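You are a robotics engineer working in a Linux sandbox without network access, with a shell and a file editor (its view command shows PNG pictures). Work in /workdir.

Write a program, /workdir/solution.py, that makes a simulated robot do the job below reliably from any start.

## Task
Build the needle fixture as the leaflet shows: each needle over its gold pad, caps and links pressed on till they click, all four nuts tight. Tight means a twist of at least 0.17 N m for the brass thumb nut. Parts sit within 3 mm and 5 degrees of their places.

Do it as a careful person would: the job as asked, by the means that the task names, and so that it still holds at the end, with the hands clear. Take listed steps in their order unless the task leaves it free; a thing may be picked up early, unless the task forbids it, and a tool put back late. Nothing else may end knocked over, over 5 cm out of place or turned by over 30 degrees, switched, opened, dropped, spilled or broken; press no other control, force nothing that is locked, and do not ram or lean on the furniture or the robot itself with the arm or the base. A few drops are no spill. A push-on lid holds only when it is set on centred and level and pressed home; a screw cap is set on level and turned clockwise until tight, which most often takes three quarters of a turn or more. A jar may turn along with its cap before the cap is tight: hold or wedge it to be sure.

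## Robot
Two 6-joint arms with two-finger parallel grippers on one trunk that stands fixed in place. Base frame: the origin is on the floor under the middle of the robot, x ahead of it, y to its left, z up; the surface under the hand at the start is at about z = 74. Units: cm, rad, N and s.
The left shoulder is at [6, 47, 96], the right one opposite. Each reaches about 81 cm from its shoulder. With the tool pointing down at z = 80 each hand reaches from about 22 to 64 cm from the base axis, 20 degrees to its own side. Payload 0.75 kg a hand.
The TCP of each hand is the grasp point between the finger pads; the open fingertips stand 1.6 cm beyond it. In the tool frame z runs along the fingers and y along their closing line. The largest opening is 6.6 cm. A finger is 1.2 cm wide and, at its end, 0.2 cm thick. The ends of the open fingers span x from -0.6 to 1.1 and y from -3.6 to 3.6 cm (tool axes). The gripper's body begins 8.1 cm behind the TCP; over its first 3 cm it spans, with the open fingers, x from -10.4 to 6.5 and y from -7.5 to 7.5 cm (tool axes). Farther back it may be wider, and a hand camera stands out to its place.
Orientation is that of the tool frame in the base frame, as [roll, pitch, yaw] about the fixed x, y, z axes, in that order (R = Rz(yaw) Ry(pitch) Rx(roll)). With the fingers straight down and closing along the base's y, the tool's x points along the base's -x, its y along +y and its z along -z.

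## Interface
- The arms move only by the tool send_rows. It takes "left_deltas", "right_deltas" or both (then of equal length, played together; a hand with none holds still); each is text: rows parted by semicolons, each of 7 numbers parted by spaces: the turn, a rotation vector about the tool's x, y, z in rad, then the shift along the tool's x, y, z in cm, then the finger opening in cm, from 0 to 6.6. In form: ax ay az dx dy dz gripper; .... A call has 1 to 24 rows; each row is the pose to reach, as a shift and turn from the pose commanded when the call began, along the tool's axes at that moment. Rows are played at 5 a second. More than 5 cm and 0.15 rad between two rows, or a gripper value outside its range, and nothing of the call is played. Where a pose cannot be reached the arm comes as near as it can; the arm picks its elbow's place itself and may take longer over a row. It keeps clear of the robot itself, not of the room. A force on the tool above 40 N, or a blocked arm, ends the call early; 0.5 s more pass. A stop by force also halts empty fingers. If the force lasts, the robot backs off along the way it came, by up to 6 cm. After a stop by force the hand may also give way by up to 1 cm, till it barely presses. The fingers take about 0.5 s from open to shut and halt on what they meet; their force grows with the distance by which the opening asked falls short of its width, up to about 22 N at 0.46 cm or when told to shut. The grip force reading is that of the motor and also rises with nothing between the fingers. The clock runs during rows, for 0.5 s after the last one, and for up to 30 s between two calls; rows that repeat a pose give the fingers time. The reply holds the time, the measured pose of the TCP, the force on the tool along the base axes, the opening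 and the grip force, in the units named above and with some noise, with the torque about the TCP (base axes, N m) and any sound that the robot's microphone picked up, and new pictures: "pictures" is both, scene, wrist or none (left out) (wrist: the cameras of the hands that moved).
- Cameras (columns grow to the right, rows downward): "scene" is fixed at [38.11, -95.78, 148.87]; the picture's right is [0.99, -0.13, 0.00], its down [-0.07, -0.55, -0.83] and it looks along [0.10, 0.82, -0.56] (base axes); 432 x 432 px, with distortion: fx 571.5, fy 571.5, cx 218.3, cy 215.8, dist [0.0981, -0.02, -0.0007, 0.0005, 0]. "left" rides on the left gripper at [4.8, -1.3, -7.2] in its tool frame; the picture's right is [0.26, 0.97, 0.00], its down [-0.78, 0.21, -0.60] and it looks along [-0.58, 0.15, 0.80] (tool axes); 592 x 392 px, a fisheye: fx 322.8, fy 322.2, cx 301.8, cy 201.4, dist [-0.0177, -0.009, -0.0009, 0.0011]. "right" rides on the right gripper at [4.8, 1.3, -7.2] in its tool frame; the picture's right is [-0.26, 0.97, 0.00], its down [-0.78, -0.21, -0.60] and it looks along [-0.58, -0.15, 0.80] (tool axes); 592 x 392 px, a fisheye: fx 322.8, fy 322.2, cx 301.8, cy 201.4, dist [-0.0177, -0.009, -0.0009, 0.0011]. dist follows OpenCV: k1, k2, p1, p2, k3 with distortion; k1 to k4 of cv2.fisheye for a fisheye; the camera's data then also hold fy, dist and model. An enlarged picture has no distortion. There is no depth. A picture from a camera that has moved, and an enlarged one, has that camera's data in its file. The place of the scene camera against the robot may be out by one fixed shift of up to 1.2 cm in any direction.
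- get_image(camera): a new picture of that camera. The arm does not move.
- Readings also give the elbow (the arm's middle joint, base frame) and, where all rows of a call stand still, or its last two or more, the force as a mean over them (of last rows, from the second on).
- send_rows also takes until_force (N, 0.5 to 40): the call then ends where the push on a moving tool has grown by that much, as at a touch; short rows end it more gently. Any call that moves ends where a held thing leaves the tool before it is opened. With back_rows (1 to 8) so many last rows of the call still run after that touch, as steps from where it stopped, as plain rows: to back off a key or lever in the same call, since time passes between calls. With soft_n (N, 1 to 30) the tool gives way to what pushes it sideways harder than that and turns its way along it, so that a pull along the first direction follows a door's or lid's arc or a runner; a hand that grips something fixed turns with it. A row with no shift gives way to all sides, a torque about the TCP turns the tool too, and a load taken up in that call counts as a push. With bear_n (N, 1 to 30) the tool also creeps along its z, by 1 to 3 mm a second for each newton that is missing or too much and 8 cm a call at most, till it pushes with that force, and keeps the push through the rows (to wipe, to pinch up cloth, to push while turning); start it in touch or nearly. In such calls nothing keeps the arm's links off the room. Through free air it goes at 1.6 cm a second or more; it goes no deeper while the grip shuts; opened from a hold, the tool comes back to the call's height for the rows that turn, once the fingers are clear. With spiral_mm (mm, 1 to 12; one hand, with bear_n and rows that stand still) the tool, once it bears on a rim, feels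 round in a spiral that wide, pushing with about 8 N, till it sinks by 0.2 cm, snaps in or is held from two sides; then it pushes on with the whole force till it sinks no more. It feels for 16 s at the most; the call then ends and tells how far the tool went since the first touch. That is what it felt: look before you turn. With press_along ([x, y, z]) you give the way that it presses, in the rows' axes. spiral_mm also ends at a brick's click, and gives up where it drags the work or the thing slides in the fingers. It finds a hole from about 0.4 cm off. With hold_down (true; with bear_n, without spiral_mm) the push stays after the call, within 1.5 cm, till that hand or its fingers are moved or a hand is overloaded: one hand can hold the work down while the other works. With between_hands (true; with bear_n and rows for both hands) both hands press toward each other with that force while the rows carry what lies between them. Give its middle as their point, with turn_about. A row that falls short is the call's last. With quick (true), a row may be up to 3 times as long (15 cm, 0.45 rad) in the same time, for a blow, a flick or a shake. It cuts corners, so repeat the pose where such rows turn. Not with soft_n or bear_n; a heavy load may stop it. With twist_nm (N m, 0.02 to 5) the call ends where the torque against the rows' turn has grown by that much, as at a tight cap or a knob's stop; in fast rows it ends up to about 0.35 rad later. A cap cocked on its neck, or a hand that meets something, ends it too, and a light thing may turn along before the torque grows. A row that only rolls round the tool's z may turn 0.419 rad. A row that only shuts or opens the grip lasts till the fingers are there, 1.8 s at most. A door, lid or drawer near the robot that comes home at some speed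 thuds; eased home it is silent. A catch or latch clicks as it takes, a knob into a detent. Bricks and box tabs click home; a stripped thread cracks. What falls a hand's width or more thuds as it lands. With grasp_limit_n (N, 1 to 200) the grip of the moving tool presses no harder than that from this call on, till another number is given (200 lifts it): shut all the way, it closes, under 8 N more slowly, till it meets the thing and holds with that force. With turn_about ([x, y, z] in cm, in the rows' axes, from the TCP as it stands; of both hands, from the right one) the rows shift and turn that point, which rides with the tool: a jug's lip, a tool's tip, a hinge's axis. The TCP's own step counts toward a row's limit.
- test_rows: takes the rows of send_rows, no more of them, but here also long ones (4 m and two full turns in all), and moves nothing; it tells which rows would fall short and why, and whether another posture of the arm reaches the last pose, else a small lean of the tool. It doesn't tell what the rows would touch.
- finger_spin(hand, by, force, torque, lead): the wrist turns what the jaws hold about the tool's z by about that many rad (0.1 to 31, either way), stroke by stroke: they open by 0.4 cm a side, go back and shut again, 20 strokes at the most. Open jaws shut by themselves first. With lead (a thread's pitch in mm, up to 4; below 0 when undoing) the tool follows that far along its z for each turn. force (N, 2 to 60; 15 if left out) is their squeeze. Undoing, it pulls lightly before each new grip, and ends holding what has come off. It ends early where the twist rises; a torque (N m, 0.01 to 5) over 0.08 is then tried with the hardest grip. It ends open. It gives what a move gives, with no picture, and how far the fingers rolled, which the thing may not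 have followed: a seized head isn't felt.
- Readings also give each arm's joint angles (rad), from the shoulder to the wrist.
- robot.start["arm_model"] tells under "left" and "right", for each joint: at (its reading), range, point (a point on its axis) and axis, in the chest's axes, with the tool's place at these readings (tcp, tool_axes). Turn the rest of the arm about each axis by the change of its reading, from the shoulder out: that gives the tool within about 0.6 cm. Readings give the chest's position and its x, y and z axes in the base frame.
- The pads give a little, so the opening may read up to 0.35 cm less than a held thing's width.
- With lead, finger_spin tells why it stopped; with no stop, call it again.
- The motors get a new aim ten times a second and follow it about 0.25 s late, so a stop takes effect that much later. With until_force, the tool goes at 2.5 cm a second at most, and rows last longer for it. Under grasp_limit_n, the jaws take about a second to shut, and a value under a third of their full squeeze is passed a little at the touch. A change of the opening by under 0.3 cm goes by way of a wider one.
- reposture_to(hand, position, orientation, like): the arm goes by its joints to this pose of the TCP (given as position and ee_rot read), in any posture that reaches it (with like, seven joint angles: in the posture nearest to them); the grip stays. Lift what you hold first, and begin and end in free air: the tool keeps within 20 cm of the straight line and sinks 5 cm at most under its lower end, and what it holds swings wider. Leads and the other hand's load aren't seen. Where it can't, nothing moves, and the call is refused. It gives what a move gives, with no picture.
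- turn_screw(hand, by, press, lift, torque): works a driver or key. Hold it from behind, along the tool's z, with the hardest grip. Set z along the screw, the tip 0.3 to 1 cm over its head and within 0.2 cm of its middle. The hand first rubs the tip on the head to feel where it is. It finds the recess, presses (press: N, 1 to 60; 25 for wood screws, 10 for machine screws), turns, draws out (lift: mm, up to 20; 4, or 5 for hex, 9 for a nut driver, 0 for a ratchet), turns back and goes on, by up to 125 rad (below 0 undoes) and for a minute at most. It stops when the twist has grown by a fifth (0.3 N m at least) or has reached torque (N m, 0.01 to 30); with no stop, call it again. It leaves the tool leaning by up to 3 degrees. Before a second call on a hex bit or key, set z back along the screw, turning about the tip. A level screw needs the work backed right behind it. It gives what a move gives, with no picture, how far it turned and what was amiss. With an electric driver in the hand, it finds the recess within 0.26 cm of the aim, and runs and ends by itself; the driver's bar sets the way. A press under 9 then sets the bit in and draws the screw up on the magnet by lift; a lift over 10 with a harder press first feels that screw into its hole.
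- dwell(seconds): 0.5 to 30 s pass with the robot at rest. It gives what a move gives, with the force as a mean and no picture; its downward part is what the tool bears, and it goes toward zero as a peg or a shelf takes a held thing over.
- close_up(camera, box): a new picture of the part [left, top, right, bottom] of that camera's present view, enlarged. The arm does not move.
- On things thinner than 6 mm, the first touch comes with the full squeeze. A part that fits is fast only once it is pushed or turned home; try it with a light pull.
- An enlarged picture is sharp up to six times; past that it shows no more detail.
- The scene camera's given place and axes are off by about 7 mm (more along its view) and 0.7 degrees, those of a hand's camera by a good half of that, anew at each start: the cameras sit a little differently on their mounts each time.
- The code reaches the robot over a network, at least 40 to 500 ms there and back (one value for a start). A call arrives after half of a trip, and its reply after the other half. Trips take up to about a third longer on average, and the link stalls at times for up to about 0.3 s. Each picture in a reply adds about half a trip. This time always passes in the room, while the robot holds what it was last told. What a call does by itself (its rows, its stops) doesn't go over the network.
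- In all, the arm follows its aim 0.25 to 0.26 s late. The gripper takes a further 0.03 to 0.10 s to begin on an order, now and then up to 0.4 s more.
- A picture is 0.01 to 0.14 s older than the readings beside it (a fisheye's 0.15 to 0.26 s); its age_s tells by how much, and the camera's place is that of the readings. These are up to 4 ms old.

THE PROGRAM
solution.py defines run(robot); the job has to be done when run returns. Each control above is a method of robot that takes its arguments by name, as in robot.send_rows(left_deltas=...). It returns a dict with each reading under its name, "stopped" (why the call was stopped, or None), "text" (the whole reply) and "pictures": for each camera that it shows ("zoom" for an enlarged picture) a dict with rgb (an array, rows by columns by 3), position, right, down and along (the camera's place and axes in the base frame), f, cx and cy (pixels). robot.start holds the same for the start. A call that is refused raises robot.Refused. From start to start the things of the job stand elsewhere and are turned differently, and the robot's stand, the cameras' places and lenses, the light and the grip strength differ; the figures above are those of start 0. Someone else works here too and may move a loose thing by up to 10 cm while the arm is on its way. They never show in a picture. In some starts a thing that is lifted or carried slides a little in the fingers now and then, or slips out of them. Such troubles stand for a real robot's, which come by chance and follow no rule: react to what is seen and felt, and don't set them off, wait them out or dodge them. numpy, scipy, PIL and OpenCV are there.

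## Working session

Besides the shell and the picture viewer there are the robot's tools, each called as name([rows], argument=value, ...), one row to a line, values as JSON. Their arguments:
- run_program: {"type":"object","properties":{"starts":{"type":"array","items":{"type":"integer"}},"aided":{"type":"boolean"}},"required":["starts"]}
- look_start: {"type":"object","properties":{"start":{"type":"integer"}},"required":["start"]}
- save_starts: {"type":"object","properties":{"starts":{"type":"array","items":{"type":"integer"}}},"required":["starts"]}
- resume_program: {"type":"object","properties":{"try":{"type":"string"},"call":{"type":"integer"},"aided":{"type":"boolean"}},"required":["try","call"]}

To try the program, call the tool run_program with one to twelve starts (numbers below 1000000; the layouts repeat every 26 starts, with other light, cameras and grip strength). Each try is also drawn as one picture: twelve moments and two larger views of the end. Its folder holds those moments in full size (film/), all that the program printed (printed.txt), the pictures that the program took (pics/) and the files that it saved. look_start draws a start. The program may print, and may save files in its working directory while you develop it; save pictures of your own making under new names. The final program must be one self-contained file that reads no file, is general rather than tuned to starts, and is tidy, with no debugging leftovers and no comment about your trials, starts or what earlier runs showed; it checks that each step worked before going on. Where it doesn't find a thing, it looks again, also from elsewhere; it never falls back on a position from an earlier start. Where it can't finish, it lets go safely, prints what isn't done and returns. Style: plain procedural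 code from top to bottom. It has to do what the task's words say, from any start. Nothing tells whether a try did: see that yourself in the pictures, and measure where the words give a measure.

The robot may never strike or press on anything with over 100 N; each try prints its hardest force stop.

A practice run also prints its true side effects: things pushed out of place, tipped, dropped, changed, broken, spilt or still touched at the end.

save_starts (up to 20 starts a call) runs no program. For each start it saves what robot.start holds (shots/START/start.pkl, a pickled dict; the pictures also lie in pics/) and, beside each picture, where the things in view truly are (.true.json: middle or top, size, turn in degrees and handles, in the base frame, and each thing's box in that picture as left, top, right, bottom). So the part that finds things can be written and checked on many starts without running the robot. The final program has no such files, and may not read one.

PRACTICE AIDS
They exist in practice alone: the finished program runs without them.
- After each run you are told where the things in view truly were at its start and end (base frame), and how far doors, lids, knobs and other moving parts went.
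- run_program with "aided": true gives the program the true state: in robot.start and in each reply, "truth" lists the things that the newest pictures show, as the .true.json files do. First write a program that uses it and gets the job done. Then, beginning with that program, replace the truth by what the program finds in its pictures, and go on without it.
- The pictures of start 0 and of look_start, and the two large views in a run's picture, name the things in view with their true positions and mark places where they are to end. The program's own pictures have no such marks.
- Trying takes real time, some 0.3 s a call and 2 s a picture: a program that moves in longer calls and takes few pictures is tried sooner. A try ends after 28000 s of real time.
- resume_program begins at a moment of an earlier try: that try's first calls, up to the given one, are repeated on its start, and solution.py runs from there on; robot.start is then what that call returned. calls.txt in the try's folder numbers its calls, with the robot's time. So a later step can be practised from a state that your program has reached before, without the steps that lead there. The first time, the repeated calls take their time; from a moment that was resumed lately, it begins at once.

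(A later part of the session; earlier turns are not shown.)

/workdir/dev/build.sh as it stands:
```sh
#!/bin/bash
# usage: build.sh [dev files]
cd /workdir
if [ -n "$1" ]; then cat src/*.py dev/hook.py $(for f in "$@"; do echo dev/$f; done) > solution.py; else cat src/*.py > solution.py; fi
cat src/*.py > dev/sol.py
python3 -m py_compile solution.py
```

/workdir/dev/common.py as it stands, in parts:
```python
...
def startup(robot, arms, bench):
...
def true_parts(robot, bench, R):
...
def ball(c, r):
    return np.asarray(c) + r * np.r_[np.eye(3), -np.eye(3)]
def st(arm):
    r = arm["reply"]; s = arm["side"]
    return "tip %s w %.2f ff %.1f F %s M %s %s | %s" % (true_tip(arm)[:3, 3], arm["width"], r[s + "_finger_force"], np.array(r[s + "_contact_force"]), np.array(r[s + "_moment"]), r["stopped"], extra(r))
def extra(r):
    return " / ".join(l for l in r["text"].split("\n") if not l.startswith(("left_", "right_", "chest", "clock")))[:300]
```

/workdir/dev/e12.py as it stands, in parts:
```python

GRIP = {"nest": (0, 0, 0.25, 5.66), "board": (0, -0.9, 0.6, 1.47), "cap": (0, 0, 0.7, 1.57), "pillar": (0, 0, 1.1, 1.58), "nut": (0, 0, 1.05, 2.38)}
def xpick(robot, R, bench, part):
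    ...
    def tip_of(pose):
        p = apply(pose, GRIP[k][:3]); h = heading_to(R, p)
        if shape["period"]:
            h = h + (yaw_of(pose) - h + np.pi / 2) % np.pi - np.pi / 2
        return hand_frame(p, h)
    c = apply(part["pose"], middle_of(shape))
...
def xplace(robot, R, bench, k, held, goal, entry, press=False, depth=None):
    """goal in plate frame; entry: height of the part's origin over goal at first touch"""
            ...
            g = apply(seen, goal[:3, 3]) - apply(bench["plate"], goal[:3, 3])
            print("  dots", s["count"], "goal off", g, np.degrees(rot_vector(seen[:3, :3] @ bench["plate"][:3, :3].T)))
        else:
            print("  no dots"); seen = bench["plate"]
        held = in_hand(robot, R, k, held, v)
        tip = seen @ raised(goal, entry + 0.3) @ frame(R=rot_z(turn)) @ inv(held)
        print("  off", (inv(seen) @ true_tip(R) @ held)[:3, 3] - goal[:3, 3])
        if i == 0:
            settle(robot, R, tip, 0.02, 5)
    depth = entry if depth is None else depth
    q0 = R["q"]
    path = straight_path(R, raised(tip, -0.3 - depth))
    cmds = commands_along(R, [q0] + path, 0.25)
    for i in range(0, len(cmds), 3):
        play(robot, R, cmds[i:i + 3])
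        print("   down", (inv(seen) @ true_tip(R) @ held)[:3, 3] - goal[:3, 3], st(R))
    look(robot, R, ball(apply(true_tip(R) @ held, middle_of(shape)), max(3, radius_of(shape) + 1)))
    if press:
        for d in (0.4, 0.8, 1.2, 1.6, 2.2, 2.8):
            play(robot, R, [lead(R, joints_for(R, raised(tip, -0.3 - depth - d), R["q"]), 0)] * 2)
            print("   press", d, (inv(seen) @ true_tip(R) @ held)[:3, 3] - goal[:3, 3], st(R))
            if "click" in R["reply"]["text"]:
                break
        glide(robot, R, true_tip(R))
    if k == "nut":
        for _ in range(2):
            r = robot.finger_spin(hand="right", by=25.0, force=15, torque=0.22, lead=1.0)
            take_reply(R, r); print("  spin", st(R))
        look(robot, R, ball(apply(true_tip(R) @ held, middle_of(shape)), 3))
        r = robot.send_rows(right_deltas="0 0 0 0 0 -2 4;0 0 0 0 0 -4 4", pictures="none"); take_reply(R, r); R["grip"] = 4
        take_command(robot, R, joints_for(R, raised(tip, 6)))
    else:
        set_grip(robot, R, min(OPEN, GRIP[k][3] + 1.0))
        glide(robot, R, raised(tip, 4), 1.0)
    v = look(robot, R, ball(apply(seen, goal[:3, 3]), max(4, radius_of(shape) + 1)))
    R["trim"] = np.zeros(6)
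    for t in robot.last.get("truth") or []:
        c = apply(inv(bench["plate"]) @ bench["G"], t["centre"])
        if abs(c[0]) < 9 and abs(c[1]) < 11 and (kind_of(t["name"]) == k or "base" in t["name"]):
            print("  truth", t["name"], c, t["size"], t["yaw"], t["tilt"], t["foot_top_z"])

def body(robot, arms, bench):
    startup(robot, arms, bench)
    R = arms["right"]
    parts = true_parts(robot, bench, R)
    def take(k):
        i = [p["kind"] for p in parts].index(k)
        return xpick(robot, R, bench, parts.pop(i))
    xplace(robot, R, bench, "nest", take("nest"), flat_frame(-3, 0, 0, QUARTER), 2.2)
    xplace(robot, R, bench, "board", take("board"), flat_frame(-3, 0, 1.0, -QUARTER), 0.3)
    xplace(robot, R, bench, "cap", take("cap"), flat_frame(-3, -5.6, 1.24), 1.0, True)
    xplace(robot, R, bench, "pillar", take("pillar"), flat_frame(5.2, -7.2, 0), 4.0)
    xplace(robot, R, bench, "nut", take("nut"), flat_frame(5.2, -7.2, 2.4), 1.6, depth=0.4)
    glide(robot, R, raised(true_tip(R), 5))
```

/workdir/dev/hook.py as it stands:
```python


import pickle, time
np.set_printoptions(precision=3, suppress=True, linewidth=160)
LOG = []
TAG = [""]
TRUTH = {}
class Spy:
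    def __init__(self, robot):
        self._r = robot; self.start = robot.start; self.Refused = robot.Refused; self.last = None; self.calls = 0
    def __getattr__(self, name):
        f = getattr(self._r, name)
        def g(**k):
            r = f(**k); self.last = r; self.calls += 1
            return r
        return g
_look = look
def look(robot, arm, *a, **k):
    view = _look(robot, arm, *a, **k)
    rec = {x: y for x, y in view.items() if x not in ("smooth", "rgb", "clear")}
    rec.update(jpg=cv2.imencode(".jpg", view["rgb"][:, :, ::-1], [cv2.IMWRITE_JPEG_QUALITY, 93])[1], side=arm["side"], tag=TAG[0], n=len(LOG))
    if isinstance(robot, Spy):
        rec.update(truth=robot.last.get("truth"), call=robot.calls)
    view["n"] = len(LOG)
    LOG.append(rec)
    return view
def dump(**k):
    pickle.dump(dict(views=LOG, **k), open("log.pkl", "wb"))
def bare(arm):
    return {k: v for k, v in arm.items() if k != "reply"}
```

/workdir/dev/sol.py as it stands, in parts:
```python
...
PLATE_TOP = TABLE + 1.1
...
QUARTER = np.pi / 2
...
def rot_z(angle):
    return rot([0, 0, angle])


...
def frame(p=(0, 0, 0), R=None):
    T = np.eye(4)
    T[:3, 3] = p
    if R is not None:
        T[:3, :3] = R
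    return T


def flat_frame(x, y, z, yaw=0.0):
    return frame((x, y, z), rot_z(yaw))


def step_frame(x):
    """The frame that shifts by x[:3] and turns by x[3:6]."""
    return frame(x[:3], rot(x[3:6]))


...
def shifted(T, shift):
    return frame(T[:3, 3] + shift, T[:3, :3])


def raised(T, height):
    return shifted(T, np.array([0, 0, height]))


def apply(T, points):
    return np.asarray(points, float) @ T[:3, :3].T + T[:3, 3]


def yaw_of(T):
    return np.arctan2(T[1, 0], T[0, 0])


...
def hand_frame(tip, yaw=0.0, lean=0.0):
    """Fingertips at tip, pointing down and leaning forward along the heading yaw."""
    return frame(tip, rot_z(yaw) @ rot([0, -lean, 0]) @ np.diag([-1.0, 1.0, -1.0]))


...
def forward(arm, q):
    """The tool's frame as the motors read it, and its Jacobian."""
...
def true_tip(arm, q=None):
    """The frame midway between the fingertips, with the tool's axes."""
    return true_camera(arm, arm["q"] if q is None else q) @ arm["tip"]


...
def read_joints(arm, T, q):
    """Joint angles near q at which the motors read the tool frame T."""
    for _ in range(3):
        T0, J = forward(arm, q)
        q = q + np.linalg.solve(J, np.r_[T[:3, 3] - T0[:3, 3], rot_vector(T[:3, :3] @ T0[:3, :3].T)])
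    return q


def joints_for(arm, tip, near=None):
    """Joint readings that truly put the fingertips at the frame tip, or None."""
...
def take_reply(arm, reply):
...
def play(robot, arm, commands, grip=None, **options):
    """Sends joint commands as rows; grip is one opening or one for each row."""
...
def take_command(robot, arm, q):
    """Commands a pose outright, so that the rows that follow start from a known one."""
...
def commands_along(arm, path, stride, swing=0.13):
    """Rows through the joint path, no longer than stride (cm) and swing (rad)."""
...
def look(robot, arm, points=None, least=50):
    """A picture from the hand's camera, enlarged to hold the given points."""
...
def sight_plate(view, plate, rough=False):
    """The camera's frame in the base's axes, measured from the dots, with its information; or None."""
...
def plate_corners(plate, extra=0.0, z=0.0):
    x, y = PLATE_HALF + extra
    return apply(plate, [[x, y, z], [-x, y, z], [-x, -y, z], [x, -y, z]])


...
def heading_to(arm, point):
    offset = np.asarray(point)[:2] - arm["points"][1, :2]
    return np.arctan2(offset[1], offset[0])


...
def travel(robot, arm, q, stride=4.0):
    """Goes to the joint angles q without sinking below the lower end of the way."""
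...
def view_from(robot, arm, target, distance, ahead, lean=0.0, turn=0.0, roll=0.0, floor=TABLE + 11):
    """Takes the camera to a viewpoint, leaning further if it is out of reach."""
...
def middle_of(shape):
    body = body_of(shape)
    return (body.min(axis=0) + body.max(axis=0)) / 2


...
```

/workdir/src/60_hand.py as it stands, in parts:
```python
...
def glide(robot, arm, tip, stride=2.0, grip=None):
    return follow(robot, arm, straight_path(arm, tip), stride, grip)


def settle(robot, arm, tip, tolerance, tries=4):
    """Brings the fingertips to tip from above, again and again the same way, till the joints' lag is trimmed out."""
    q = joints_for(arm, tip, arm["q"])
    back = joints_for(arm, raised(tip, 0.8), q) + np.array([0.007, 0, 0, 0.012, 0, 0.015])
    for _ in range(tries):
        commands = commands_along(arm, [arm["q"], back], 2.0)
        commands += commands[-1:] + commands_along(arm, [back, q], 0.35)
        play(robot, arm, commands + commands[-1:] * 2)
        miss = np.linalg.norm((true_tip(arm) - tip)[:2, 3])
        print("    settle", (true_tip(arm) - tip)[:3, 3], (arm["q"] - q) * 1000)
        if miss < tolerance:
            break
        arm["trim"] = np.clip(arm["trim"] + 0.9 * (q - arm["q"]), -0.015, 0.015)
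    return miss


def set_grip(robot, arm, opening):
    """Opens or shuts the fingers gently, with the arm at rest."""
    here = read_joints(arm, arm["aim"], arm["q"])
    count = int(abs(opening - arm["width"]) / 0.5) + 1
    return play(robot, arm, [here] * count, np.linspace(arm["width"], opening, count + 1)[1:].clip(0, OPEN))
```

```bash
cd /workdir; python3 - <<'EOF'
import re
s=open('dev/e12.py').read()
s=s[:s.index('def body(')]
s=s.replace('''        for _ in range(2):
            r = robot.finger_spin(hand="right", by=25.0, force=15, torque=0.22, lead=1.0)
            take_reply(R, r); print("  spin", st(R))
        look(robot, R, ball(apply(true_tip(R) @ held, middle_of(shape)), 3))
        r = robot.send_rows(right_deltas="0 0 0 0 0 -2 4;0 0 0 0 0 -4 4", pictures="none"); take_reply(R, r); R["grip"] = 4
        take_command(robot, R, joints_for(R, raised(tip, 6)))
''','''        xspin(robot, R, bench, apply(seen, goal[:3, 3]))
        set_grip(robot, R, 4.0)
        glide(robot, R, raised(true_tip(R), 4), 1.0)
''').replace('settle(robot, R, tip, 0.02, 5)','settle(robot, R, tip, 0.07, 3)')
s=s.replace('return hand_frame(p, h)','return hand_frame(p, h) @ frame((0.2 if k == "nut" else 0, 0, 0))')
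open('dev/x1.py','w').write(s)
t=open('src/60_hand.py').read().replace('0.9 * (q - arm["q"])','0.3 * (q - arm["q"])')
open('src/60_hand.py','w').write(t)
c=open('dev/common.py').read().replace('"chest", "clock"','"chest", "clock", "right joints", "left joints"')
open('dev/common.py','w').write(c)
EOF
cat > dev/e13.py <<'EOF'

def roll(robot, R, by, step, grip, **options):
    n = int(np.ceil(abs(by) / step))
    rows = ["0 0 %.3f 0 0 0 %.2f" % (by * (i + 1) / n, grip) for i in range(n)]
    q5 = R["q"][5]
    r = robot.send_rows(right_deltas=";".join(rows + rows[-1:]), pictures="none", **options)
    take_reply(R, r); R["grip"] = grip
    R["aim"] = R["aim"] @ frame(R=rot_z(round(by, 3)))
    return r
def nut_truth(robot, R, c):
    look(robot, R, ball(c + [0, 0, 2], 3))
    for t in robot.last.get("truth") or []:
        if "nut" in t["name"] and t["centre"][2] > 77: print("      truth", t["centre"], t["yaw"], t["tilt"], t["foot_top_z"])
def xspin(robot, R, bench, c):
    sign = np.sign(forward(R, R["q"])[1][3:, 5] @ forward(R, R["q"])[0][:3, 2])
    print("  roll sign", sign, "axis in tip", inv(step_frame(R["errors"][6:12]) @ R["mount"] @ R["tip"])[:3, 2:].T)
    z = true_tip(R)[2, 3]
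    for i in range(24):
        by = 2.75 - sign * R["q"][5]
        r = roll(robot, R, by, 0.41, 0, twist_nm=0.15)
        print("  stroke %.2f q5 %.2f" % (by, R["q"][5]), r["clock"], st(R))
        if r["stopped"]:
            break
        if i % 3 == 0: nut_truth(robot, R, c)
        set_grip(robot, R, 3.3)
        r = roll(robot, R, -2.75 - sign * R["q"][5], 0.41, 3.3)
        play(robot, R, [read_joints(R, raised(R["aim"], -0.09), R["q"])])
        set_grip(robot, R, 0)
    nut_truth(robot, R, c)
    tool = forward(R, R["q"])[0]
    for i in range(22):
        r = roll(robot, R, 0.06, 0.06, 0)
        print("  slow q5 %.3f" % R["q"][5], st(R))
        if i % 4 == 3: nut_truth(robot, R, c)
    set_grip(robot, R, 4)
    r = robot.send_rows(right_deltas="0 0 0 0 0 -2 4;0 0 0 0 0 -4 4", pictures="none"); take_reply(R, r)
    take_command(robot, R, R["q"])

def xdrag(robot, R, bench, shift):
    TAG[0] = "drag"
    p = apply(bench["plate"], [-6.2, -8.75, 0.3])
    h = np.radians(-10)
    tip = hand_frame(p, heading_to(R, p) + QUARTER - 0.6)
    tip = hand_frame(p, QUARTER)
    travel(robot, R, joints_for(R, raised(tip, 8)))
    glide(robot, R, raised(tip, 2), grip=2.6)
    glide(robot, R, tip, 0.5)
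    set_grip(robot, R, 0)
    print("socket", st(R))
    look(robot, R, ball(p, 5))
    for t in np.linspace(0, 1, 7)[1:]:
        goal = shifted(tip, t * np.array(shift))
        play(robot, R, commands_along(R, [read_joints(R, R["aim"], R["q"]), joints_for(R, goal, R["q"])], 0.5))
        print("  drag", (true_tip(R) - goal)[:3, 3], st(R))
    look(robot, R, ball(true_tip(R)[:3, 3], 5))
    glide(robot, R, true_tip(R))
    print("  eased", st(R))
    set_grip(robot, R, 2.6)
    moved = true_tip(R)[:3, 3] - p
    glide(robot, R, raised(true_tip(R), 8))
    old = bench["plate"]
    guess = shifted(old, moved * [1, 1, 0])
    view_from(robot, R, guess[:3, 3], 30, 0.5)
    v = look(robot, R, plate_corners(guess))
    s = sight_plate(v, guess, rough=True)
    seen = v["frame"] @ inv(s["frame"])
    bench["plate"] = flat_frame(seen[0, 3], seen[1, 3], PLATE_TOP, yaw_of(seen))
    print("plate moved", (bench["plate"] - old)[:3, 3], np.degrees(yaw_of(seen) - yaw_of(old)))

def body(robot, arms, bench):
    startup(robot, arms, bench)
    R = arms["right"]
    parts = true_parts(robot, bench, R)
    def take(k):
        i = [p["kind"] for p in parts].index(k)
        return xpick(robot, R, bench, parts.pop(i))
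    xdrag(robot, R, bench, [-5, -5, 0])
    xplace(robot, R, bench, "pillar", take("pillar"), flat_frame(5.2, -7.2, 0), 4.0)
    xplace(robot, R, bench, "nut", take("nut"), flat_frame(5.2, -7.2, 2.4), 1.6, depth=0.4)
    glide(robot, R, raised(true_tip(R), 5))
EOF
dev/build.sh common.py x1.py e13.py
```

```text
(no output)
```

run_program(starts=[17], aided=true)

```text
start 17: the program ran to its end; ended at 278 s after 156 calls; force stops 0; side effects: none; picture: runs/016_start17/film.png
truly, at the start (base frame, cm): fixture base middle [50.5, -16.5, 76.5], turned -90.0 degrees; board nest middle [32.7, -38.2, 74.6], turned -142.0 degrees; red test board middle [32.3, -25.2, 74.8], turned -95.0 degrees; steel pillar middle [61.2, -11.1, 75.2], turned 3.0 degrees; red needle arm middle [55.0, 7.8, 74.5], turned -85.0 degrees; steel pillar middle [46.8, -40.7, 75.2], turned -167.0 degrees; yellow needle arm middle [37.9, -11.1, 74.5], turned -78.0 degrees; steel pillar middle [28.8, -10.2, 75.2], turned -93.0 degrees; green needle arm middle [55.8, 0.6, 75.9], turned -1.0 degrees; steel pillar middle [55.3, -29.6, 75.2], turned -99.0 degrees; black needle arm middle [48.8, -0.7, 75.1], turned 172.0 degrees; white retaining cap middle [47.3, -33.4, 74.8], turned -19.0 degrees; white retaining cap middle [33.5, -5.6, 74.8], turned -83.0 degrees; brass thumb nut middle [30.1, -14.7, 75.0], turned -169.0 degrees; brass thumb nut middle [36.2, -16.1, 75.0], turned 134.0 degrees; brass thumb nut middle [55.2, -38.5, 75.0], turned 80.0 degrees
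truly, at the end (base frame, cm): fixture base middle [46.6, -21.4, 76.5], turned -96.0 degrees; board nest middle [32.7, -38.2, 74.6], turned -142.0 degrees; red test board middle [32.3, -25.2, 74.8], turned -95.0 degrees; steel pillar middle [61.2, -11.1, 75.2], turned 3.0 degrees; red needle arm middle [55.0, 7.8, 74.5], turned -85.0 degrees; steel pillar middle [51.0, -29.1, 76.3], turned -156.0 degrees; yellow needle arm middle [36.0, -11.4, 74.5], turned -73.0 degrees; steel pillar middle [28.8, -10.2, 75.2], turned -93.0 degrees; green needle arm middle [55.8, 0.6, 75.9], turned -1.0 degrees; steel pillar middle [55.3, -30.2, 75.2], turned -97.0 degrees; black needle arm middle [48.8, -0.7, 75.1], turned 172.0 degrees; white retaining cap middle [42.5, -41.2, 74.8], turned -13.0 degrees; white retaining cap middle [33.5, -5.6, 74.8], turned -83.0 degrees; brass thumb nut middle [51.0, -29.1, 79.4], turned 153.0 degrees; brass thumb nut middle [36.2, -16.1, 75.0], turned 134.0 degrees; brass thumb nut middle [55.2, -38.5, 75.0], turned 80.0 degrees
0.1] M [ 0.12 -0.17 -0.02] None | 
  slow q5 2.669 tip [ 51.949 -27.118  79.1  ] w 0.00 ff 18.5 F [0.7 0.2 0.9] M [ 0.02 -0.01  0.01] None | 
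  slow q5 2.731 tip [ 51.986 -27.11   79.112] w 0.00 ff 18.9 F [-0.8 -0.3 -0.6] M [ 0.07 -0.16  0.  ] None | 
  slow q5 2.794 tip [ 52.005 -27.13   79.11 ] w 0.00 ff 19.1 F [-0.3  0.8  0.6] M [-0.01  0.02 -0.03] None | 
      truth [51.1, -28.8, 79.4] 154.0 0 [78.4, 80.4]
  slow q5 2.850 tip [ 52.026 -27.143  79.112] w 0.00 ff 19.2 F [4.1 2.8 0.5] M [-0.04  0.16  0.01] None | 
  slow q5 2.911 tip [ 52.033 -27.153  79.119] w 0.00 ff 19.3 F [-0.6 -0.4  0.5] M [0.01 0.   0.  ] None | 
  slow q5 2.971 tip [ 52.046 -27.173  79.119] w 0.00 ff 18.6 F [-0.6 -1.   0.6] M [ 0.11 -0.09 -0.01] None | 
  slow q5 3.035 tip [ 52.056 -27.206  79.117] w 0.00 ff 18.6 F [-0.3  0.   0.7] M [ 0.14 -0.13 -0.05] None | 
      truth [51.1, -28.8, 79.4] 154.0 0 [78.4, 80.4]
  slow q5 3.059 tip [ 52.087 -27.181  79.057] w 0.00 ff 18.9 F [7.5 4.7 3. ] M [-0.2   0.2   0.05] None | 
  slow q5 3.059 tip [ 52.091 -27.167  79.073] w 0.00 ff 18.9 F [ 1.5  1.5 -0.1] M [-0.01 -0.22  0.  ] None | right hand out of reach, approached as far as the arm can: row 1 (row 1: joint 6 at its end (1 is at the shoulder); short by 0.1 cm and 0.052 rad)
  slow q5 3.060 tip [ 52.075 -27.179  79.061] w 0.00 ff 18.9 F [9.7 5.9 2.8] M [-0.19  0.23  0.07] None | right hand out of reach, approached as far as the arm can: row 1 (row 1: joint 6 at its end (1 is at the shoulder); short by 0.1 cm and 0.052 rad)
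  slow q5 3.059 tip [ 52.057 -27.168  79.08 ] w 0.00 ff 18.5 F [-0.1  2.1 -0.9] M [ 0.02 -0.26  0.05] None | right hand out of reach, approached as far as the arm can: row 1 (row 1: joint 6 at its end (1 is at the shoulder); short by 0.1 cm and 0.052 rad)
      truth [51.1, -28.8, 79.4] 154.0 0 [78.4, 80.4]
  slow q5 3.059 tip [ 52.048 -27.17   79.095] w 0.00 ff 18.6 F [8.  5.  1.8] M [-0.17  0.17  0.1 ] None | right hand out of reach, approached as far as the arm can: row 1 (row 1: joint 6 at its end (1 is at the shoulder); short by 0.1 cm and 0.052 rad)
  slow q5 3.060 tip [ 52.047 -27.176  79.094] w 0.00 ff 18.9 F [6.8 5.8 0.6] M [-0.14  0.11  0.08] None | right hand out of reach, approached as far as the arm can: row 1 (row 1: joint 6 at its end (1 is at the shoulder); short by 0.1 cm and 0.052 rad)
  truth fixture base [-0.    -0.817  1.4  ] [20.0, 15.0, 5.1] -96.0 0 [74.0, 79.1]
  truth brass thumb nut [ 4.945 -8.178  4.3  ] [2.4, 2.4, 2.0] 153.0 0 [78.4, 80.4]
```

```bash
cd /workdir; cat runs/016_start17/printed.txt | grep -v "in hand\|settle\|at grip\|  up \|shut" | cut -c1-200 | head -100
```

```text
socket tip [ 44.479 -25.725  75.469] w 1.07 ff 22.9 F [-0.4 -0.5  1.9] M [-0.19 -0.02  0.01] None | 
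  drag [0.459 0.705 0.088] tip [ 44.112 -25.812  75.488] w 1.08 ff 23.4 F [13.1  9.3 -9.1] M [-0.06  0.26 -0.02] None | 
  drag [0.664 1.216 0.064] tip [ 43.483 -26.135  75.464] w 1.06 ff 22.9 F [15.  12.6  1. ] M [ 0.    0.36 -0.11] None | 
  drag [0.227 1.096 0.083] tip [ 42.213 -27.088  75.483] w 1.07 ff 23.5 F [11.3 11.9 -8.3] M [ 0.03  0.09 -0.04] None | 
  drag [0.607 1.374 0.078] tip [ 41.76  -27.642  75.478] w 1.07 ff 24.0 F [14.  12.  -0.1] M [-0.05  0.36 -0.11] None | 
  drag [0.206 1.108 0.094] tip [ 40.526 -28.743  75.494] w 1.12 ff 23.9 F [10.6 11.3 -6.7] M [ 0.07  0.29 -0.06] None | 
  drag [0.496 1.284 0.094] tip [ 39.983 -29.4    75.494] w 1.12 ff 24.0 F [13.4 11.5 -0.2] M [-0.06  0.36  0.01] None | 
  eased tip [ 39.975 -29.4    75.49 ] w 1.12 ff 23.6 F [-1.2 -0.8 -1.6] M [ 0.02 -0.13  0.04] None | 
plate moved [-3.878 -4.05   0.   ] -4.152029652613647
pillar seen [0.805 0.961] [ 0.024 -0.081 -0.048]
  dots 26 goal off [ 0.044 -0.001 -0.076] [ 0.109 -0.235  0.101]
  off [0.054 0.156 4.611]
  dots 27 goal off [-0.018 -0.01  -0.049] [ 0.065 -0.045  0.133]
  off [0.055 0.067 4.19 ]
   down [0.082 0.051 3.499] tip [ 51.545 -28.6    79.708] w 1.49 ff 23.5 F [0.3 0.4 2.8] M [-0.03  0.27 -0.03] None | 
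   down [0.054 0.024 2.769] tip [ 51.516 -28.624  78.978] w 1.49 ff 24.0 F [-2.   0.7  2.7] M [-0.06  0.25  0.  ] None | 
   down [0.027 0.014 2.09 ] tip [ 51.488 -28.631  78.299] w 1.49 ff 24.1 F [0.7 1.4 2.7] M [-0.09  0.21 -0.04] None | 
   down [0.016 0.006 1.479] tip [ 51.477 -28.638  77.688] w 1.49 ff 24.5 F [0.3 0.2 2.5] M [-0.05  0.22 -0.02] None | 
   down [-0.03  -0.072  0.751] tip [ 51.427 -28.705  76.96 ] w 1.49 ff 24.0 F [-4.1 -0.7  3.5] M [-0.05  0.25 -0.05] None | 
   down [ 0.006 -0.035 -0.067] tip [ 51.465 -28.671  76.142] w 1.49 ff 24.2 F [ 0.9 -0.1  5.4] M [-0.06  0.28 -0.02] None | 
  truth fixture base [ 0.041 -0.012  1.4  ] [20.0, 15.0, 5.1] -94.0 0 [74.0, 79.1]
  truth steel pillar [ 5.172 -7.159  1.2  ] [1.6, 1.6, 2.4] -154.0 0 [75.1, 77.5]
nut seen [0.726 1.   ] [ 0.006  0.064 -0.018]
  dots 25 goal off [-0.037 -0.026 -0.05 ] [ 0.029 -0.115  0.122]
  off [0.011 0.043 1.995]
  dots 25 goal off [-0.032 -0.037 -0.021] [ 0.013 -0.108  0.03 ]
  off [-0.058 -0.049  1.725]
   down [-0.035 -0.056  1.517] tip [ 51.291 -28.758  80.154] w 2.27 ff 23.8 F [-11.   -5.1   5.3] M [-0.11 -0.13  0.06] None | 
  roll sign 1.0 axis in tip [[ 0.002  0.003  1.   ]
 [-0.376 -0.017 -1.656]]
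  stroke 2.73 q5 2.74 146.2 tip [ 51.687 -28.649  79.959] w 2.27 ff 23.2 F [-4.1 -2.2 11.7] M [-0.07  0.34  0.01] None | 
      truth [51.4, -28.1, 79.9] 1.0 0 [78.9, 80.9]
  stroke 5.50 q5 2.75 159.7 tip [ 52.167 -28.19   79.652] w 2.18 ff 22.8 F [ 3.2  2.  -0.4] M [0.04 0.15 0.03] None | 
  stroke 5.50 q5 2.74 172.1 tip [ 52.078 -28.312  79.503] w 2.25 ff 23.4 F [-0.3 -1.3  0.4] M [-0.01  0.24  0.03] None | 
  stroke 5.51 q5 2.75 184.3 tip [ 52.162 -28.334  79.382] w 2.27 ff 23.7 F [-4.4 -2.9  0.1] M [ 0.12 -0.32  0.05] None | 
      truth [51.5, -28.2, 79.7] 147.0 0 [78.7, 80.7]
  stroke 5.50 q5 2.75 197.5 tip [ 52.149 -28.33   79.223] w 2.19 ff 21.5 F [0.9 0.  0.1] M [0.06 0.16 0.05] None | 
  stroke 5.50 q5 2.74 210.2 tip [ 52.073 -28.462  79.111] w 2.16 ff 23.3 F [-3.6 -2.6 -0.7] M [-0.06 -0.11  0.07] None | 
  stroke 5.50 q5 2.73 224.7 tip [ 52.2   -28.458  79.075] w 2.18 ff 23.8 F [-3.  -3.2 -1.1] M [ 0.15 -0.13  0.05] None | 
      truth [51.4, -28.5, 79.4] -38.0 0 [78.4, 80.4]
  stroke 5.50 q5 2.08 237.7 tip [ 51.654 -27.922  78.938] w 2.02 ff 18.3 F [0.8 1.7 1.9] M [ 0.11 -0.07 -0.01] stopped in row 13 (right hand): the torque grew by the amount asked; the commanded pose i
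      truth [51.3, -28.6, 79.4] 154.0 0 [78.4, 80.4]
  slow q5 2.123 tip [ 51.702 -27.874  78.938] w 1.98 ff 22.2 F [5.6 2.5 0.1] M [-0.05  0.2   0.1 ] None | 
  slow q5 2.195 tip [ 51.701 -27.19   78.997] w 0.00 ff 19.1 F [ 2.4  1.1 -0.1] M [ 0.    0.23 -0.01] stopped in row 2 (right hand): the held thing left the tool; the commanded pose is now the measure
  slow q5 2.253 tip [ 51.724 -27.154  78.965] w 0.00 ff 19.9 F [5.9 2.  1.1] M [-0.05  0.23 -0.02] None | 
  slow q5 2.308 tip [ 51.72  -27.136  79.003] w 0.00 ff 18.9 F [-3.5 -1.2 -0.4] M [ 0.12 -0.26  0.  ] None | 
      truth [51.1, -28.8, 79.4] 154.0 0 [78.4, 80.4]
  slow q5 2.361 tip [ 51.768 -27.121  79.002] w 0.00 ff 18.7 F [ 2.5  1.7 -0.2] M [-0.07  0.02  0.06] None | 
  slow q5 2.427 tip [ 51.795 -27.11   79.034] w 0.00 ff 18.4 F [-3.  -1.5 -1.4] M [ 0.07 -0.25  0.05] None | 
  slow q5 2.485 tip [ 51.848 -27.113  79.053] w 0.00 ff 19.2 F [ 0.3  1.2 -2.3] M [ 0.08 -0.1   0.02] None | 
  slow q5 2.543 tip [ 51.895 -27.116  79.082] w 0.00 ff 19.5 F [ 0.5  0.4 -1.1] M [-0.03  0.08  0.05] None | 
      truth [51.1, -28.8, 79.4] 154.0 0 [78.4, 80.4]
  slow q5 2.609 tip [ 51.938 -27.111  79.093] w 0.00 ff 19.2 F [ 0.7  0.9 -0.1] M [ 0.12 -0.17 -0.02] None | 
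  slow q5 2.669 tip [ 51.949 -27.118  79.1  ] w 0.00 ff 18.5 F [0.7 0.2 0.9] M [ 0.02 -0.01  0.01] None | 
  slow q5 2.731 tip [ 51.986 -27.11   79.112] w 0.00 ff 18.9 F [-0.8 -0.3 -0.6] M [ 0.07 -0.16  0.  ] None | 
  slow q5 2.794 tip [ 52.005 -27.13   79.11 ] w 0.00 ff 19.1 F [-0.3  0.8  0.6] M [-0.01  0.02 -0.03] None | 
      truth [51.1, -28.8, 79.4] 154.0 0 [78.4, 80.4]
  slow q5 2.850 tip [ 52.026 -27.143  79.112] w 0.00 ff 19.2 F [4.1 2.8 0.5] M [-0.04  0.16  0.01] None | 
  slow q5 2.911 tip [ 52.033 -27.153  79.119] w 0.00 ff 19.3 F [-0.6 -0.4  0.5] M [0.01 0.   0.  ] None | 
  slow q5 2.971 tip [ 52.046 -27.173  79.119] w 0.00 ff 18.6 F [-0.6 -1.   0.6] M [ 0.11 -0.09 -0.01] None | 
  slow q5 3.035 tip [ 52.056 -27.206  79.117] w 0.00 ff 18.6 F [-0.3  0.   0.7] M [ 0.14 -0.13 -0.05] None | 
      truth [51.1, -28.8, 79.4] 154.0 0 [78.4, 80.4]
  slow q5 3.059 tip [ 52.087 -27.181  79.057] w 0.00 ff 18.9 F [7.5 4.7 3. ] M [-0.2   0.2   0.05] None | 
  slow q5 3.059 tip [ 52.091 -27.167  79.073] w 0.00 ff 18.9 F [ 1.5  1.5 -0.1] M [-0.01 -0.22  0.  ] None | right hand out of reach, approached as far as the arm can: row 1 (row 1: joint 6 at its end
  slow q5 3.060 tip [ 52.075 -27.179  79.061] w 0.00 ff 18.9 F [9.7 5.9 2.8] M [-0.19  0.23  0.07] None | right hand out of reach, approached as far as the arm can: row 1 (row 1: joint 6 at its end (1
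  slow q5 3.059 tip [ 52.057 -27.168  79.08 ] w 0.00 ff 18.5 F [-0.1  2.1 -0.9] M [ 0.02 -0.26  0.05] None | right hand out of reach, approached as far as the arm can: row 1 (row 1: joint 6 at its end
      truth [51.1, -28.8, 79.4] 154.0 0 [78.4, 80.4]
  slow q5 3.059 tip [ 52.048 -27.17   79.095] w 0.00 ff 18.6 F [8.  5.  1.8] M [-0.17  0.17  0.1 ] None | right hand out of reach, approached as far as the arm can: row 1 (row 1: joint 6 at its end (1
  slow q5 3.060 tip [ 52.047 -27.176  79.094] w 0.00 ff 18.9 F [6.8 5.8 0.6] M [-0.14  0.11  0.08] None | right hand out of reach, approached as far as the arm can: row 1 (row 1: joint 6 at its end (1
  truth fixture base [-0.    -0.817  1.4  ] [20.0, 15.0, 5.1] -96.0 0 [74.0, 79.1]
  truth brass thumb nut [ 4.945 -8.178  4.3  ] [2.4, 2.4, 2.0] 153.0 0 [78.4, 80.4]
```

```bash
cd /workdir; python3 - <<'EOF'
s=open('dev/x1.py').read()
s=s.replace('"nut": (0, 0, 1.05, 2.38)','"nut": (0, 0, 0.25, 2.38)').replace('0.2 if k == "nut"','0.33 if k == "nut"')
s=s.replace('    if k == "nut":\n','    if k == "nut":\n        print("  held", held[:3,3])\n')
open('dev/x1.py','w').write(s)
h=open('dev/hook.py').read()
h=h.replace('r = f(**k); self.last = r; self.calls += 1','t = time.time(); c = (self.last or self.start).get("clock", 0); r = f(**k); self.last = r; self.calls += 1\n            e = TIMES.setdefault(name, [0, 0.0, 0.0]); e[0] += 1; e[1] += time.time() - t; e[2] += r.get("clock", c) - c')
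h=h.replace('TRUTH = {}','TIMES = {}').replace('def dump(**k):','def dump(**k):\n    print({n: np.round(e).tolist() for n, e in TIMES.items()}, "cpu", round(time.process_time()))')
open('dev/hook.py','w').write(h)
e=open('dev/e13.py').read()
e=e[:e.index('def xspin')]+'''
VAR = [0]
def axis_at(R):
    return true_tip(R) @ frame((-0.35, 0, 0))
def xspin(robot, R, bench, c):
    print("  axis off", (axis_at(R)[:3, 3] - c))
    if VAR[0] == 0:
      for i in range(12):
        by = 2.75 - R["q"][5]
        r = roll(robot, R, by, 0.41, 0, twist_nm=0.1)
        print("  stroke %.2f q5 %.2f" % (by, R["q"][5]), r["clock"], (axis_at(R)[:3, 3] - c), st(R))
        if r["stopped"]:
            break
        if i % 3 == 0: nut_truth(robot, R, c)
        r = roll(robot, R, 0.001, 0.41, 3.3)
        r = roll(robot, R, -2.75 - R["q"][5], 0.41, 3.3)
        play(robot, R, [read_joints(R, raised(R["aim"], -0.04), R["q"])], 0)
      nut_truth(robot, R, c)
      for tq in (0.2, 0.3):
        r = robot.finger_spin(hand="right", by=2.0, force=15, torque=tq, lead=1.0)
        take_reply(R, r); print("  spin", r["clock"], (axis_at(R)[:3, 3] - c), st(R))
        nut_truth(robot, R, c)
    else:
      for k in (dict(lead=1.0), dict(), dict(lead=1.0, force=8)):
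        r = robot.finger_spin(hand="right", by=7.0, **k)
        take_reply(R, r); print("  spin", k, r["clock"], (axis_at(R)[:3, 3] - c), st(R))
        nut_truth(robot, R, c)
    VAR[0] += 1
    r = robot.send_rows(right_deltas="0 0 0 0 0 -2 4;0 0 0 0 0 -4 4", pictures="none"); take_reply(R, r); R["grip"] = 4
    take_command(robot, R, R["q"])

def body(robot, arms, bench):
    startup(robot, arms, bench)
    R = arms["right"]
    parts = true_parts(robot, bench, R)
    def take(k):
        i = [p["kind"] for p in parts].index(k)
        return xpick(robot, R, bench, parts.pop(i))
    xplace(robot, R, bench, "nut", take("nut"), flat_frame(5.2, -7.2, 2.4), 1.6, depth=0.3)
    xplace(robot, R, bench, "nut", take("nut"), flat_frame(5.2, -2.4, 2.4), 1.6, depth=0.3)
    glide(robot, R, raised(true_tip(R), 5))
'''
open('dev/e14.py','w').write(e)
EOF
dev/build.sh common.py x1.py e14.py
```

```text
(no output)
```

run_program(starts=[17,43], aided=true)

```text
start 17: the program ran to its end; ended at 364 s after 113 calls; force stops 0; side effects: none; picture: runs/017_start17/film.png
truly, at the start (base frame, cm): fixture base middle [50.5, -16.5, 76.5], turned -90.0 degrees; board nest middle [32.7, -38.2, 74.6], turned -142.0 degrees; red test board middle [32.3, -25.2, 74.8], turned -95.0 degrees; steel pillar middle [61.2, -11.1, 75.2], turned 3.0 degrees; red needle arm middle [55.0, 7.8, 74.5], turned -85.0 degrees; steel pillar middle [46.8, -40.7, 75.2], turned -167.0 degrees; yellow needle arm middle [37.9, -11.1, 74.5], turned -78.0 degrees; steel pillar middle [28.8, -10.2, 75.2], turned -93.0 degrees; green needle arm middle [55.8, 0.6, 75.9], turned -1.0 degrees; steel pillar middle [55.3, -29.6, 75.2], turned -99.0 degrees; black needle arm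 middle [48.8, -0.7, 75.1], turned 172.0 degrees; white retaining cap middle [47.3, -33.4, 74.8], turned -19.0 degrees; white retaining cap middle [33.5, -5.6, 74.8], turned -83.0 degrees; brass thumb nut middle [30.1, -14.7, 75.0], turned -169.0 degrees; brass thumb nut middle [36.2, -16.1, 75.0], turned 134.0 degrees; brass thumb nut middle [55.2, -38.5, 75.0], turned 80.0 degrees
truly, at the end (base frame, cm): fixture base middle [51.7, -17.6, 76.5], turned -96.0 degrees; board nest middle [32.7, -38.2, 74.6], turned -142.0 degrees; red test board middle [32.3, -25.2, 74.8], turned -95.0 degrees; steel pillar middle [61.2, -11.1, 75.2], turned 3.0 degrees; red needle arm middle [55.0, 7.8, 74.5], turned -85.0 degrees; steel pillar middle [46.8, -40.7, 75.2], turned -167.0 degrees; yellow needle arm middle [37.8, -11.1, 74.5], turned -78.0 degrees; steel pillar middle [28.8, -10.2, 75.2], turned -93.0 degrees; green needle arm middle [55.8, 0.6, 75.9], turned -1.0 degrees; steel pillar middle [55.3, -29.6, 75.2], turned -99.0 degrees; black needle arm middle [48.8, -0.7, 75.1], turned 172.0 degrees; white retaining cap middle [47.3, -33.4, 74.8], turned -19.0 degrees; white retaining cap middle [33.5, -5.6, 74.8], turned -83.0 degrees; brass thumb nut middle [56.1, -25.3, 79.4], turned 155.0 degrees; brass thumb nut middle [56.6, -20.5, 79.9], turned 156.0 degrees; brass thumb nut middle [55.2, -38.5, 75.0], turned 80.0 degrees
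.578  83.086] w 2.28 ff 23.7 F [ 2.   2.  -4.4] M [ 0.01 -0.12  0.04] None | 
  in hand [0.776 0.985] moved [ 0.038  0.046 -0.019] [-0.208  0.731 -0.002]
  dots 33 goal off [-0.024 -0.29   0.023] [ 0.091  0.025 -0.563]
  in hand [0.784 0.806] moved [ 0.003 -0.007  0.021] [ 0.041 -0.23   0.001]
  off [-0.     0.171  2.035]
    settle [-0.141  0.014 -0.157] [ 2.246  1.858  1.8   -2.186  1.567 -0.637]
    settle [-0.08  -0.098 -0.397] [-0.903  5.413  3.129  0.167 -2.965  2.736]
    settle [-0.184 -0.193 -0.407] [-2.646  4.954  4.467  3.263  1.888 -0.152]
  dots 33 goal off [-0.208 -0.465 -0.002] [ 0.025  0.052 -1.501]
  in hand [0.792 0.834] moved [-0.114  0.008  0.023] [ 0.047 -0.175  0.   ]
  off [0.069 0.047 1.483]
   down [0.076 0.037 1.513] tip [ 55.436 -20.052  79.356] w 2.31 ff 23.6 F [11.1  6.7 -2.5] M [-0.08  0.2   0.02] None | 
  held [-0.395  0.001  0.348]
  axis off [0.023 0.027 1.855]
  spin {'lead': 1.0} 257.8 [-0.258 -0.205 -0.194] tip [ 55.745 -19.918  77.312] w 1.78 ff 12.4 F [-1.8 -0.2 -0.6] M [ 0.02 -0.23  0.05] the arm has no room for the strokes | fingers rolled: 2.67 / strokes: 5 / stopped: the arm has no room for the strokes
      truth [55.4, -24.1, 79.4] 160.0 0 [78.4, 80.4]
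      truth [55.5, -19.3, 80.0] -37.0 0 [79.0, 81.0]
  spin {} 305.5 [-0.054 -0.012 -1.398] tip [ 55.949 -19.726  76.105] w 1.30 ff 15.0 F [3.7 0.6 1.5] M [-0.03  0.26 -0.02] the grip shut on nothing | fingers rolled: 2.827 / strokes: 4 / stopped: the grip shut on nothing
      truth [55.2, -24.2, 79.4] 159.0 0 [78.4, 80.4]
      truth [55.4, -19.4, 79.9] 157.0 0 [78.9, 80.9]
  spin {'lead': 1.0, 'force': 8} 355.2 [-1.35   0.007 -1.283] tip [ 54.098 -19.668  76.226] w 6.48 ff 0.0 F [ 0.2 -0.7  2.8] M [ 0.3  -0.28  0.02] the force on the tool changed by as much as was asked; the commanded pose is now the measured one | stopped: the force on the tool changed by as much as was asked; the commanded pose is now the measured one / fingers rolled: 0.017 / strokes: 1
      truth [56.1, -25.3, 79.4] 155.0 0 [78.4, 80.4]
      truth [56.6, -20.5, 79.9] 156.0 0 [78.9, 80.9]
  truth fixture base [ 1.2 -1.1  1.4] [20.0, 15.0, 5.1] -96.0 0 [74.0, 79.1]
  truth brass thumb nut [ 5.6 -8.8  4.3] [2.4, 2.4, 2.0] 155.0 0 [78.4, 80.4]
  truth brass thumb nut [ 6.1 -4.   4.8] [2.4, 2.4, 2.0] 156.0 0 [78.9, 80.9]
{'reposture_to': [4.0, 7.0, 9.0], 'send_rows': [74.0, 191.0, 2943.0], 'get_image': [1.0, 2.0, 0.0], 'close_up': [29.0, 65.0, 0.0], 'finger_spin': [5.0, 182.0, 1263.0]} cpu 18

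start 43: the program ran to its end; ended at 346 s after 112 calls; force stops 0; side effects: none; picture: runs/017_start43/film.png
truly, at the start (base frame, cm): fixture base middle [50.5, -16.5, 76.5], turned -90.0 degrees; board nest middle [32.7, -38.2, 74.6], turned -142.0 degrees; red test board middle [32.3, -25.2, 74.8], turned -95.0 degrees; steel pillar middle [61.2, -11.1, 75.2], turned 3.0 degrees; red needle arm middle [55.0, 7.8, 74.5], turned -85.0 degrees; steel pillar middle [46.8, -40.7, 75.2], turned -167.0 degrees; yellow needle arm middle [37.9, -11.1, 74.5], turned -78.0 degrees; steel pillar middle [28.8, -10.2, 75.2], turned -93.0 degrees; green needle arm middle [55.8, 0.6, 75.9], turned -1.0 degrees; steel pillar middle [55.3, -29.6, 75.2], turned -99.0 degrees; black needle arm middle [48.8, -0.7, 75.1], turned 172.0 degrees; white retaining cap middle [47.3, -33.4, 74.8], turned -19.0 degrees; white retaining cap middle [33.5, -5.6, 74.8], turned -83.0 degrees; brass thumb nut middle [30.1, -14.7, 75.0], turned -169.0 degrees; brass thumb nut middle [36.2, -16.1, 75.0], turned 134.0 degrees; brass thumb nut middle [55.2, -38.5, 75.0], turned 80.0 degrees
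truly, at the end (base frame, cm): fixture base middle [50.2, -16.7, 76.5], turned -92.0 degrees; board nest middle [32.7, -38.2, 74.6], turned -142.0 degrees; red test board middle [32.3, -25.2, 74.8], turned -95.0 degrees; steel pillar middle [61.2, -11.1, 75.2], turned 3.0 degrees; red needle arm middle [55.0, 7.8, 74.5], turned -85.0 degrees; steel pillar middle [46.8, -40.7, 75.2], turned -167.0 degrees; yellow needle arm middle [37.9, -11.1, 74.5], turned -78.0 degrees; steel pillar middle [28.8, -10.2, 75.2], turned -93.0 degrees; green needle arm middle [55.8, 0.6, 75.9], turned -1.0 degrees; steel pillar middle [55.3, -29.6, 75.2], turned -99.0 degrees; black needle arm middle [48.8, -0.7, 75.1], turned 172.0 degrees; white retaining cap middle [47.3, -33.4, 74.8], turned -19.0 degrees; white retaining cap middle [33.5, -5.6, 74.8], turned -83.0 degrees; brass thumb nut middle [55.1, -24.1, 79.4], turned 160.0 degrees; brass thumb nut middle [55.3, -19.4, 79.9], turned 134.0 degrees; brass thumb nut middle [55.2, -38.5, 75.0], turned 80.0 degrees
 1.8 1.6] M [-0.18  0.11  0.05] None | 
  up tip [ 36.209 -16.658  82.952] w 2.30 ff 32.4 F [-0.5 -1.3 -4.2] M [ 0.14 -0.24  0.02] None | 
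  in hand [0.769 0.999] moved [ 0.077 -0.025 -0.012] [0.072 0.935 0.002]
  dots 28 goal off [-0.234 -0.199 -0.015] [ 0.039  0.137 -1.165]
  in hand [0.761 0.834] moved [ 0.003 -0.005  0.018] [-0.028  0.032  0.   ]
  off [0.402 0.241 1.848]
    settle [ 0.1    0.03  -0.231] [ -1.378  12.313 -16.109   2.724   7.836  -1.825]
    settle [ 0.055 -0.049 -0.388] [-1.168  8.853 -3.914 -0.139 -2.554 -0.751]
    settle [-0.009  0.011  0.148] [ 0.91  -0.108 -4.894 -1.745  6.864 -2.161]
  dots 35 goal off [-0.422 -0.452 -0.038] [ 0.047  0.109 -2.25 ]
  in hand [0.78  0.844] moved [0.039 0.005 0.027] [-0.14  -0.176  0.002]
  off [0.122 0.27  2.018]
   down [0.058 0.047 1.546] tip [ 55.445 -19.905  79.29 ] w 2.28 ff 32.6 F [13.4  7.7 -2.5] M [-0.06  0.25  0.03] None | 
   down [0.064 0.053 1.547] tip [ 55.449 -19.901  79.291] w 2.28 ff 32.2 F [15.1  8.4 -0.7] M [-0.11  0.3   0.06] None | 
  held [-0.134 -0.002  0.284]
  axis off [0.275 0.139 1.839]
  spin {'lead': 1.0} 249.4 [ 0.017 -0.022  1.571] tip [ 55.755 -19.649  79.043] w 2.35 ff 13.1 F [11.2  5.6  2.8] M [-0.18  0.21  0.04] the arm has no room for the strokes | fingers rolled: 2.67 / strokes: 5 / stopped: the arm has no room for the strokes
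      truth [55.1, -24.1, 79.4] 160.0 0 [78.4, 80.4]
      truth [55.3, -19.3, 80.0] -42.0 0 [79.0, 81.0]
  spin {} 275.8 [-0.004 -0.104  1.481] tip [ 55.682 -19.693  78.952] w 2.28 ff 13.0 F [4.4 1.9 2.1] M [-0.12  0.21  0.11] the arm has no room for the strokes | fingers rolled: 0.087 / strokes: 3 / stopped: the arm has no room for the strokes
      truth [55.1, -24.1, 79.4] 160.0 0 [78.4, 80.4]
      truth [55.3, -19.3, 80.0] -48.0 0 [79.0, 81.0]
  spin {'lead': 1.0, 'force': 8} 337.4 [0.534 0.512 0.852] tip [ 56.215 -19.075  78.319] w 6.54 ff 0.0 F [-12.4  -6.9   1. ] M [ 0.13 -0.19 -0.02] None | fingers rolled: 3.142 / strokes: 3
      truth [55.1, -24.1, 79.4] 160.0 0 [78.4, 80.4]
      truth [55.3, -19.4, 79.9] 134.0 0 [78.9, 80.9]
  truth fixture base [-0.3 -0.2  1.4] [20.0, 15.0, 5.1] -92.0 0 [74.0, 79.1]
  truth brass thumb nut [ 4.6 -7.6  4.3] [2.4, 2.4, 2.0] 160.0 0 [78.4, 80.4]
  truth brass thumb nut [ 4.8 -2.9  4.8] [2.4, 2.4, 2.0] 134.0 0 [78.9, 80.9]
{'reposture_to': [4.0, 7.0, 9.0], 'send_rows': [73.0, 180.0, 2817.0], 'get_image': [1.0, 2.0, 0.0], 'close_up': [29.0, 66.0, 0.0], 'finger_spin': [5.0, 166.0, 1191.0]} cpu 18
```

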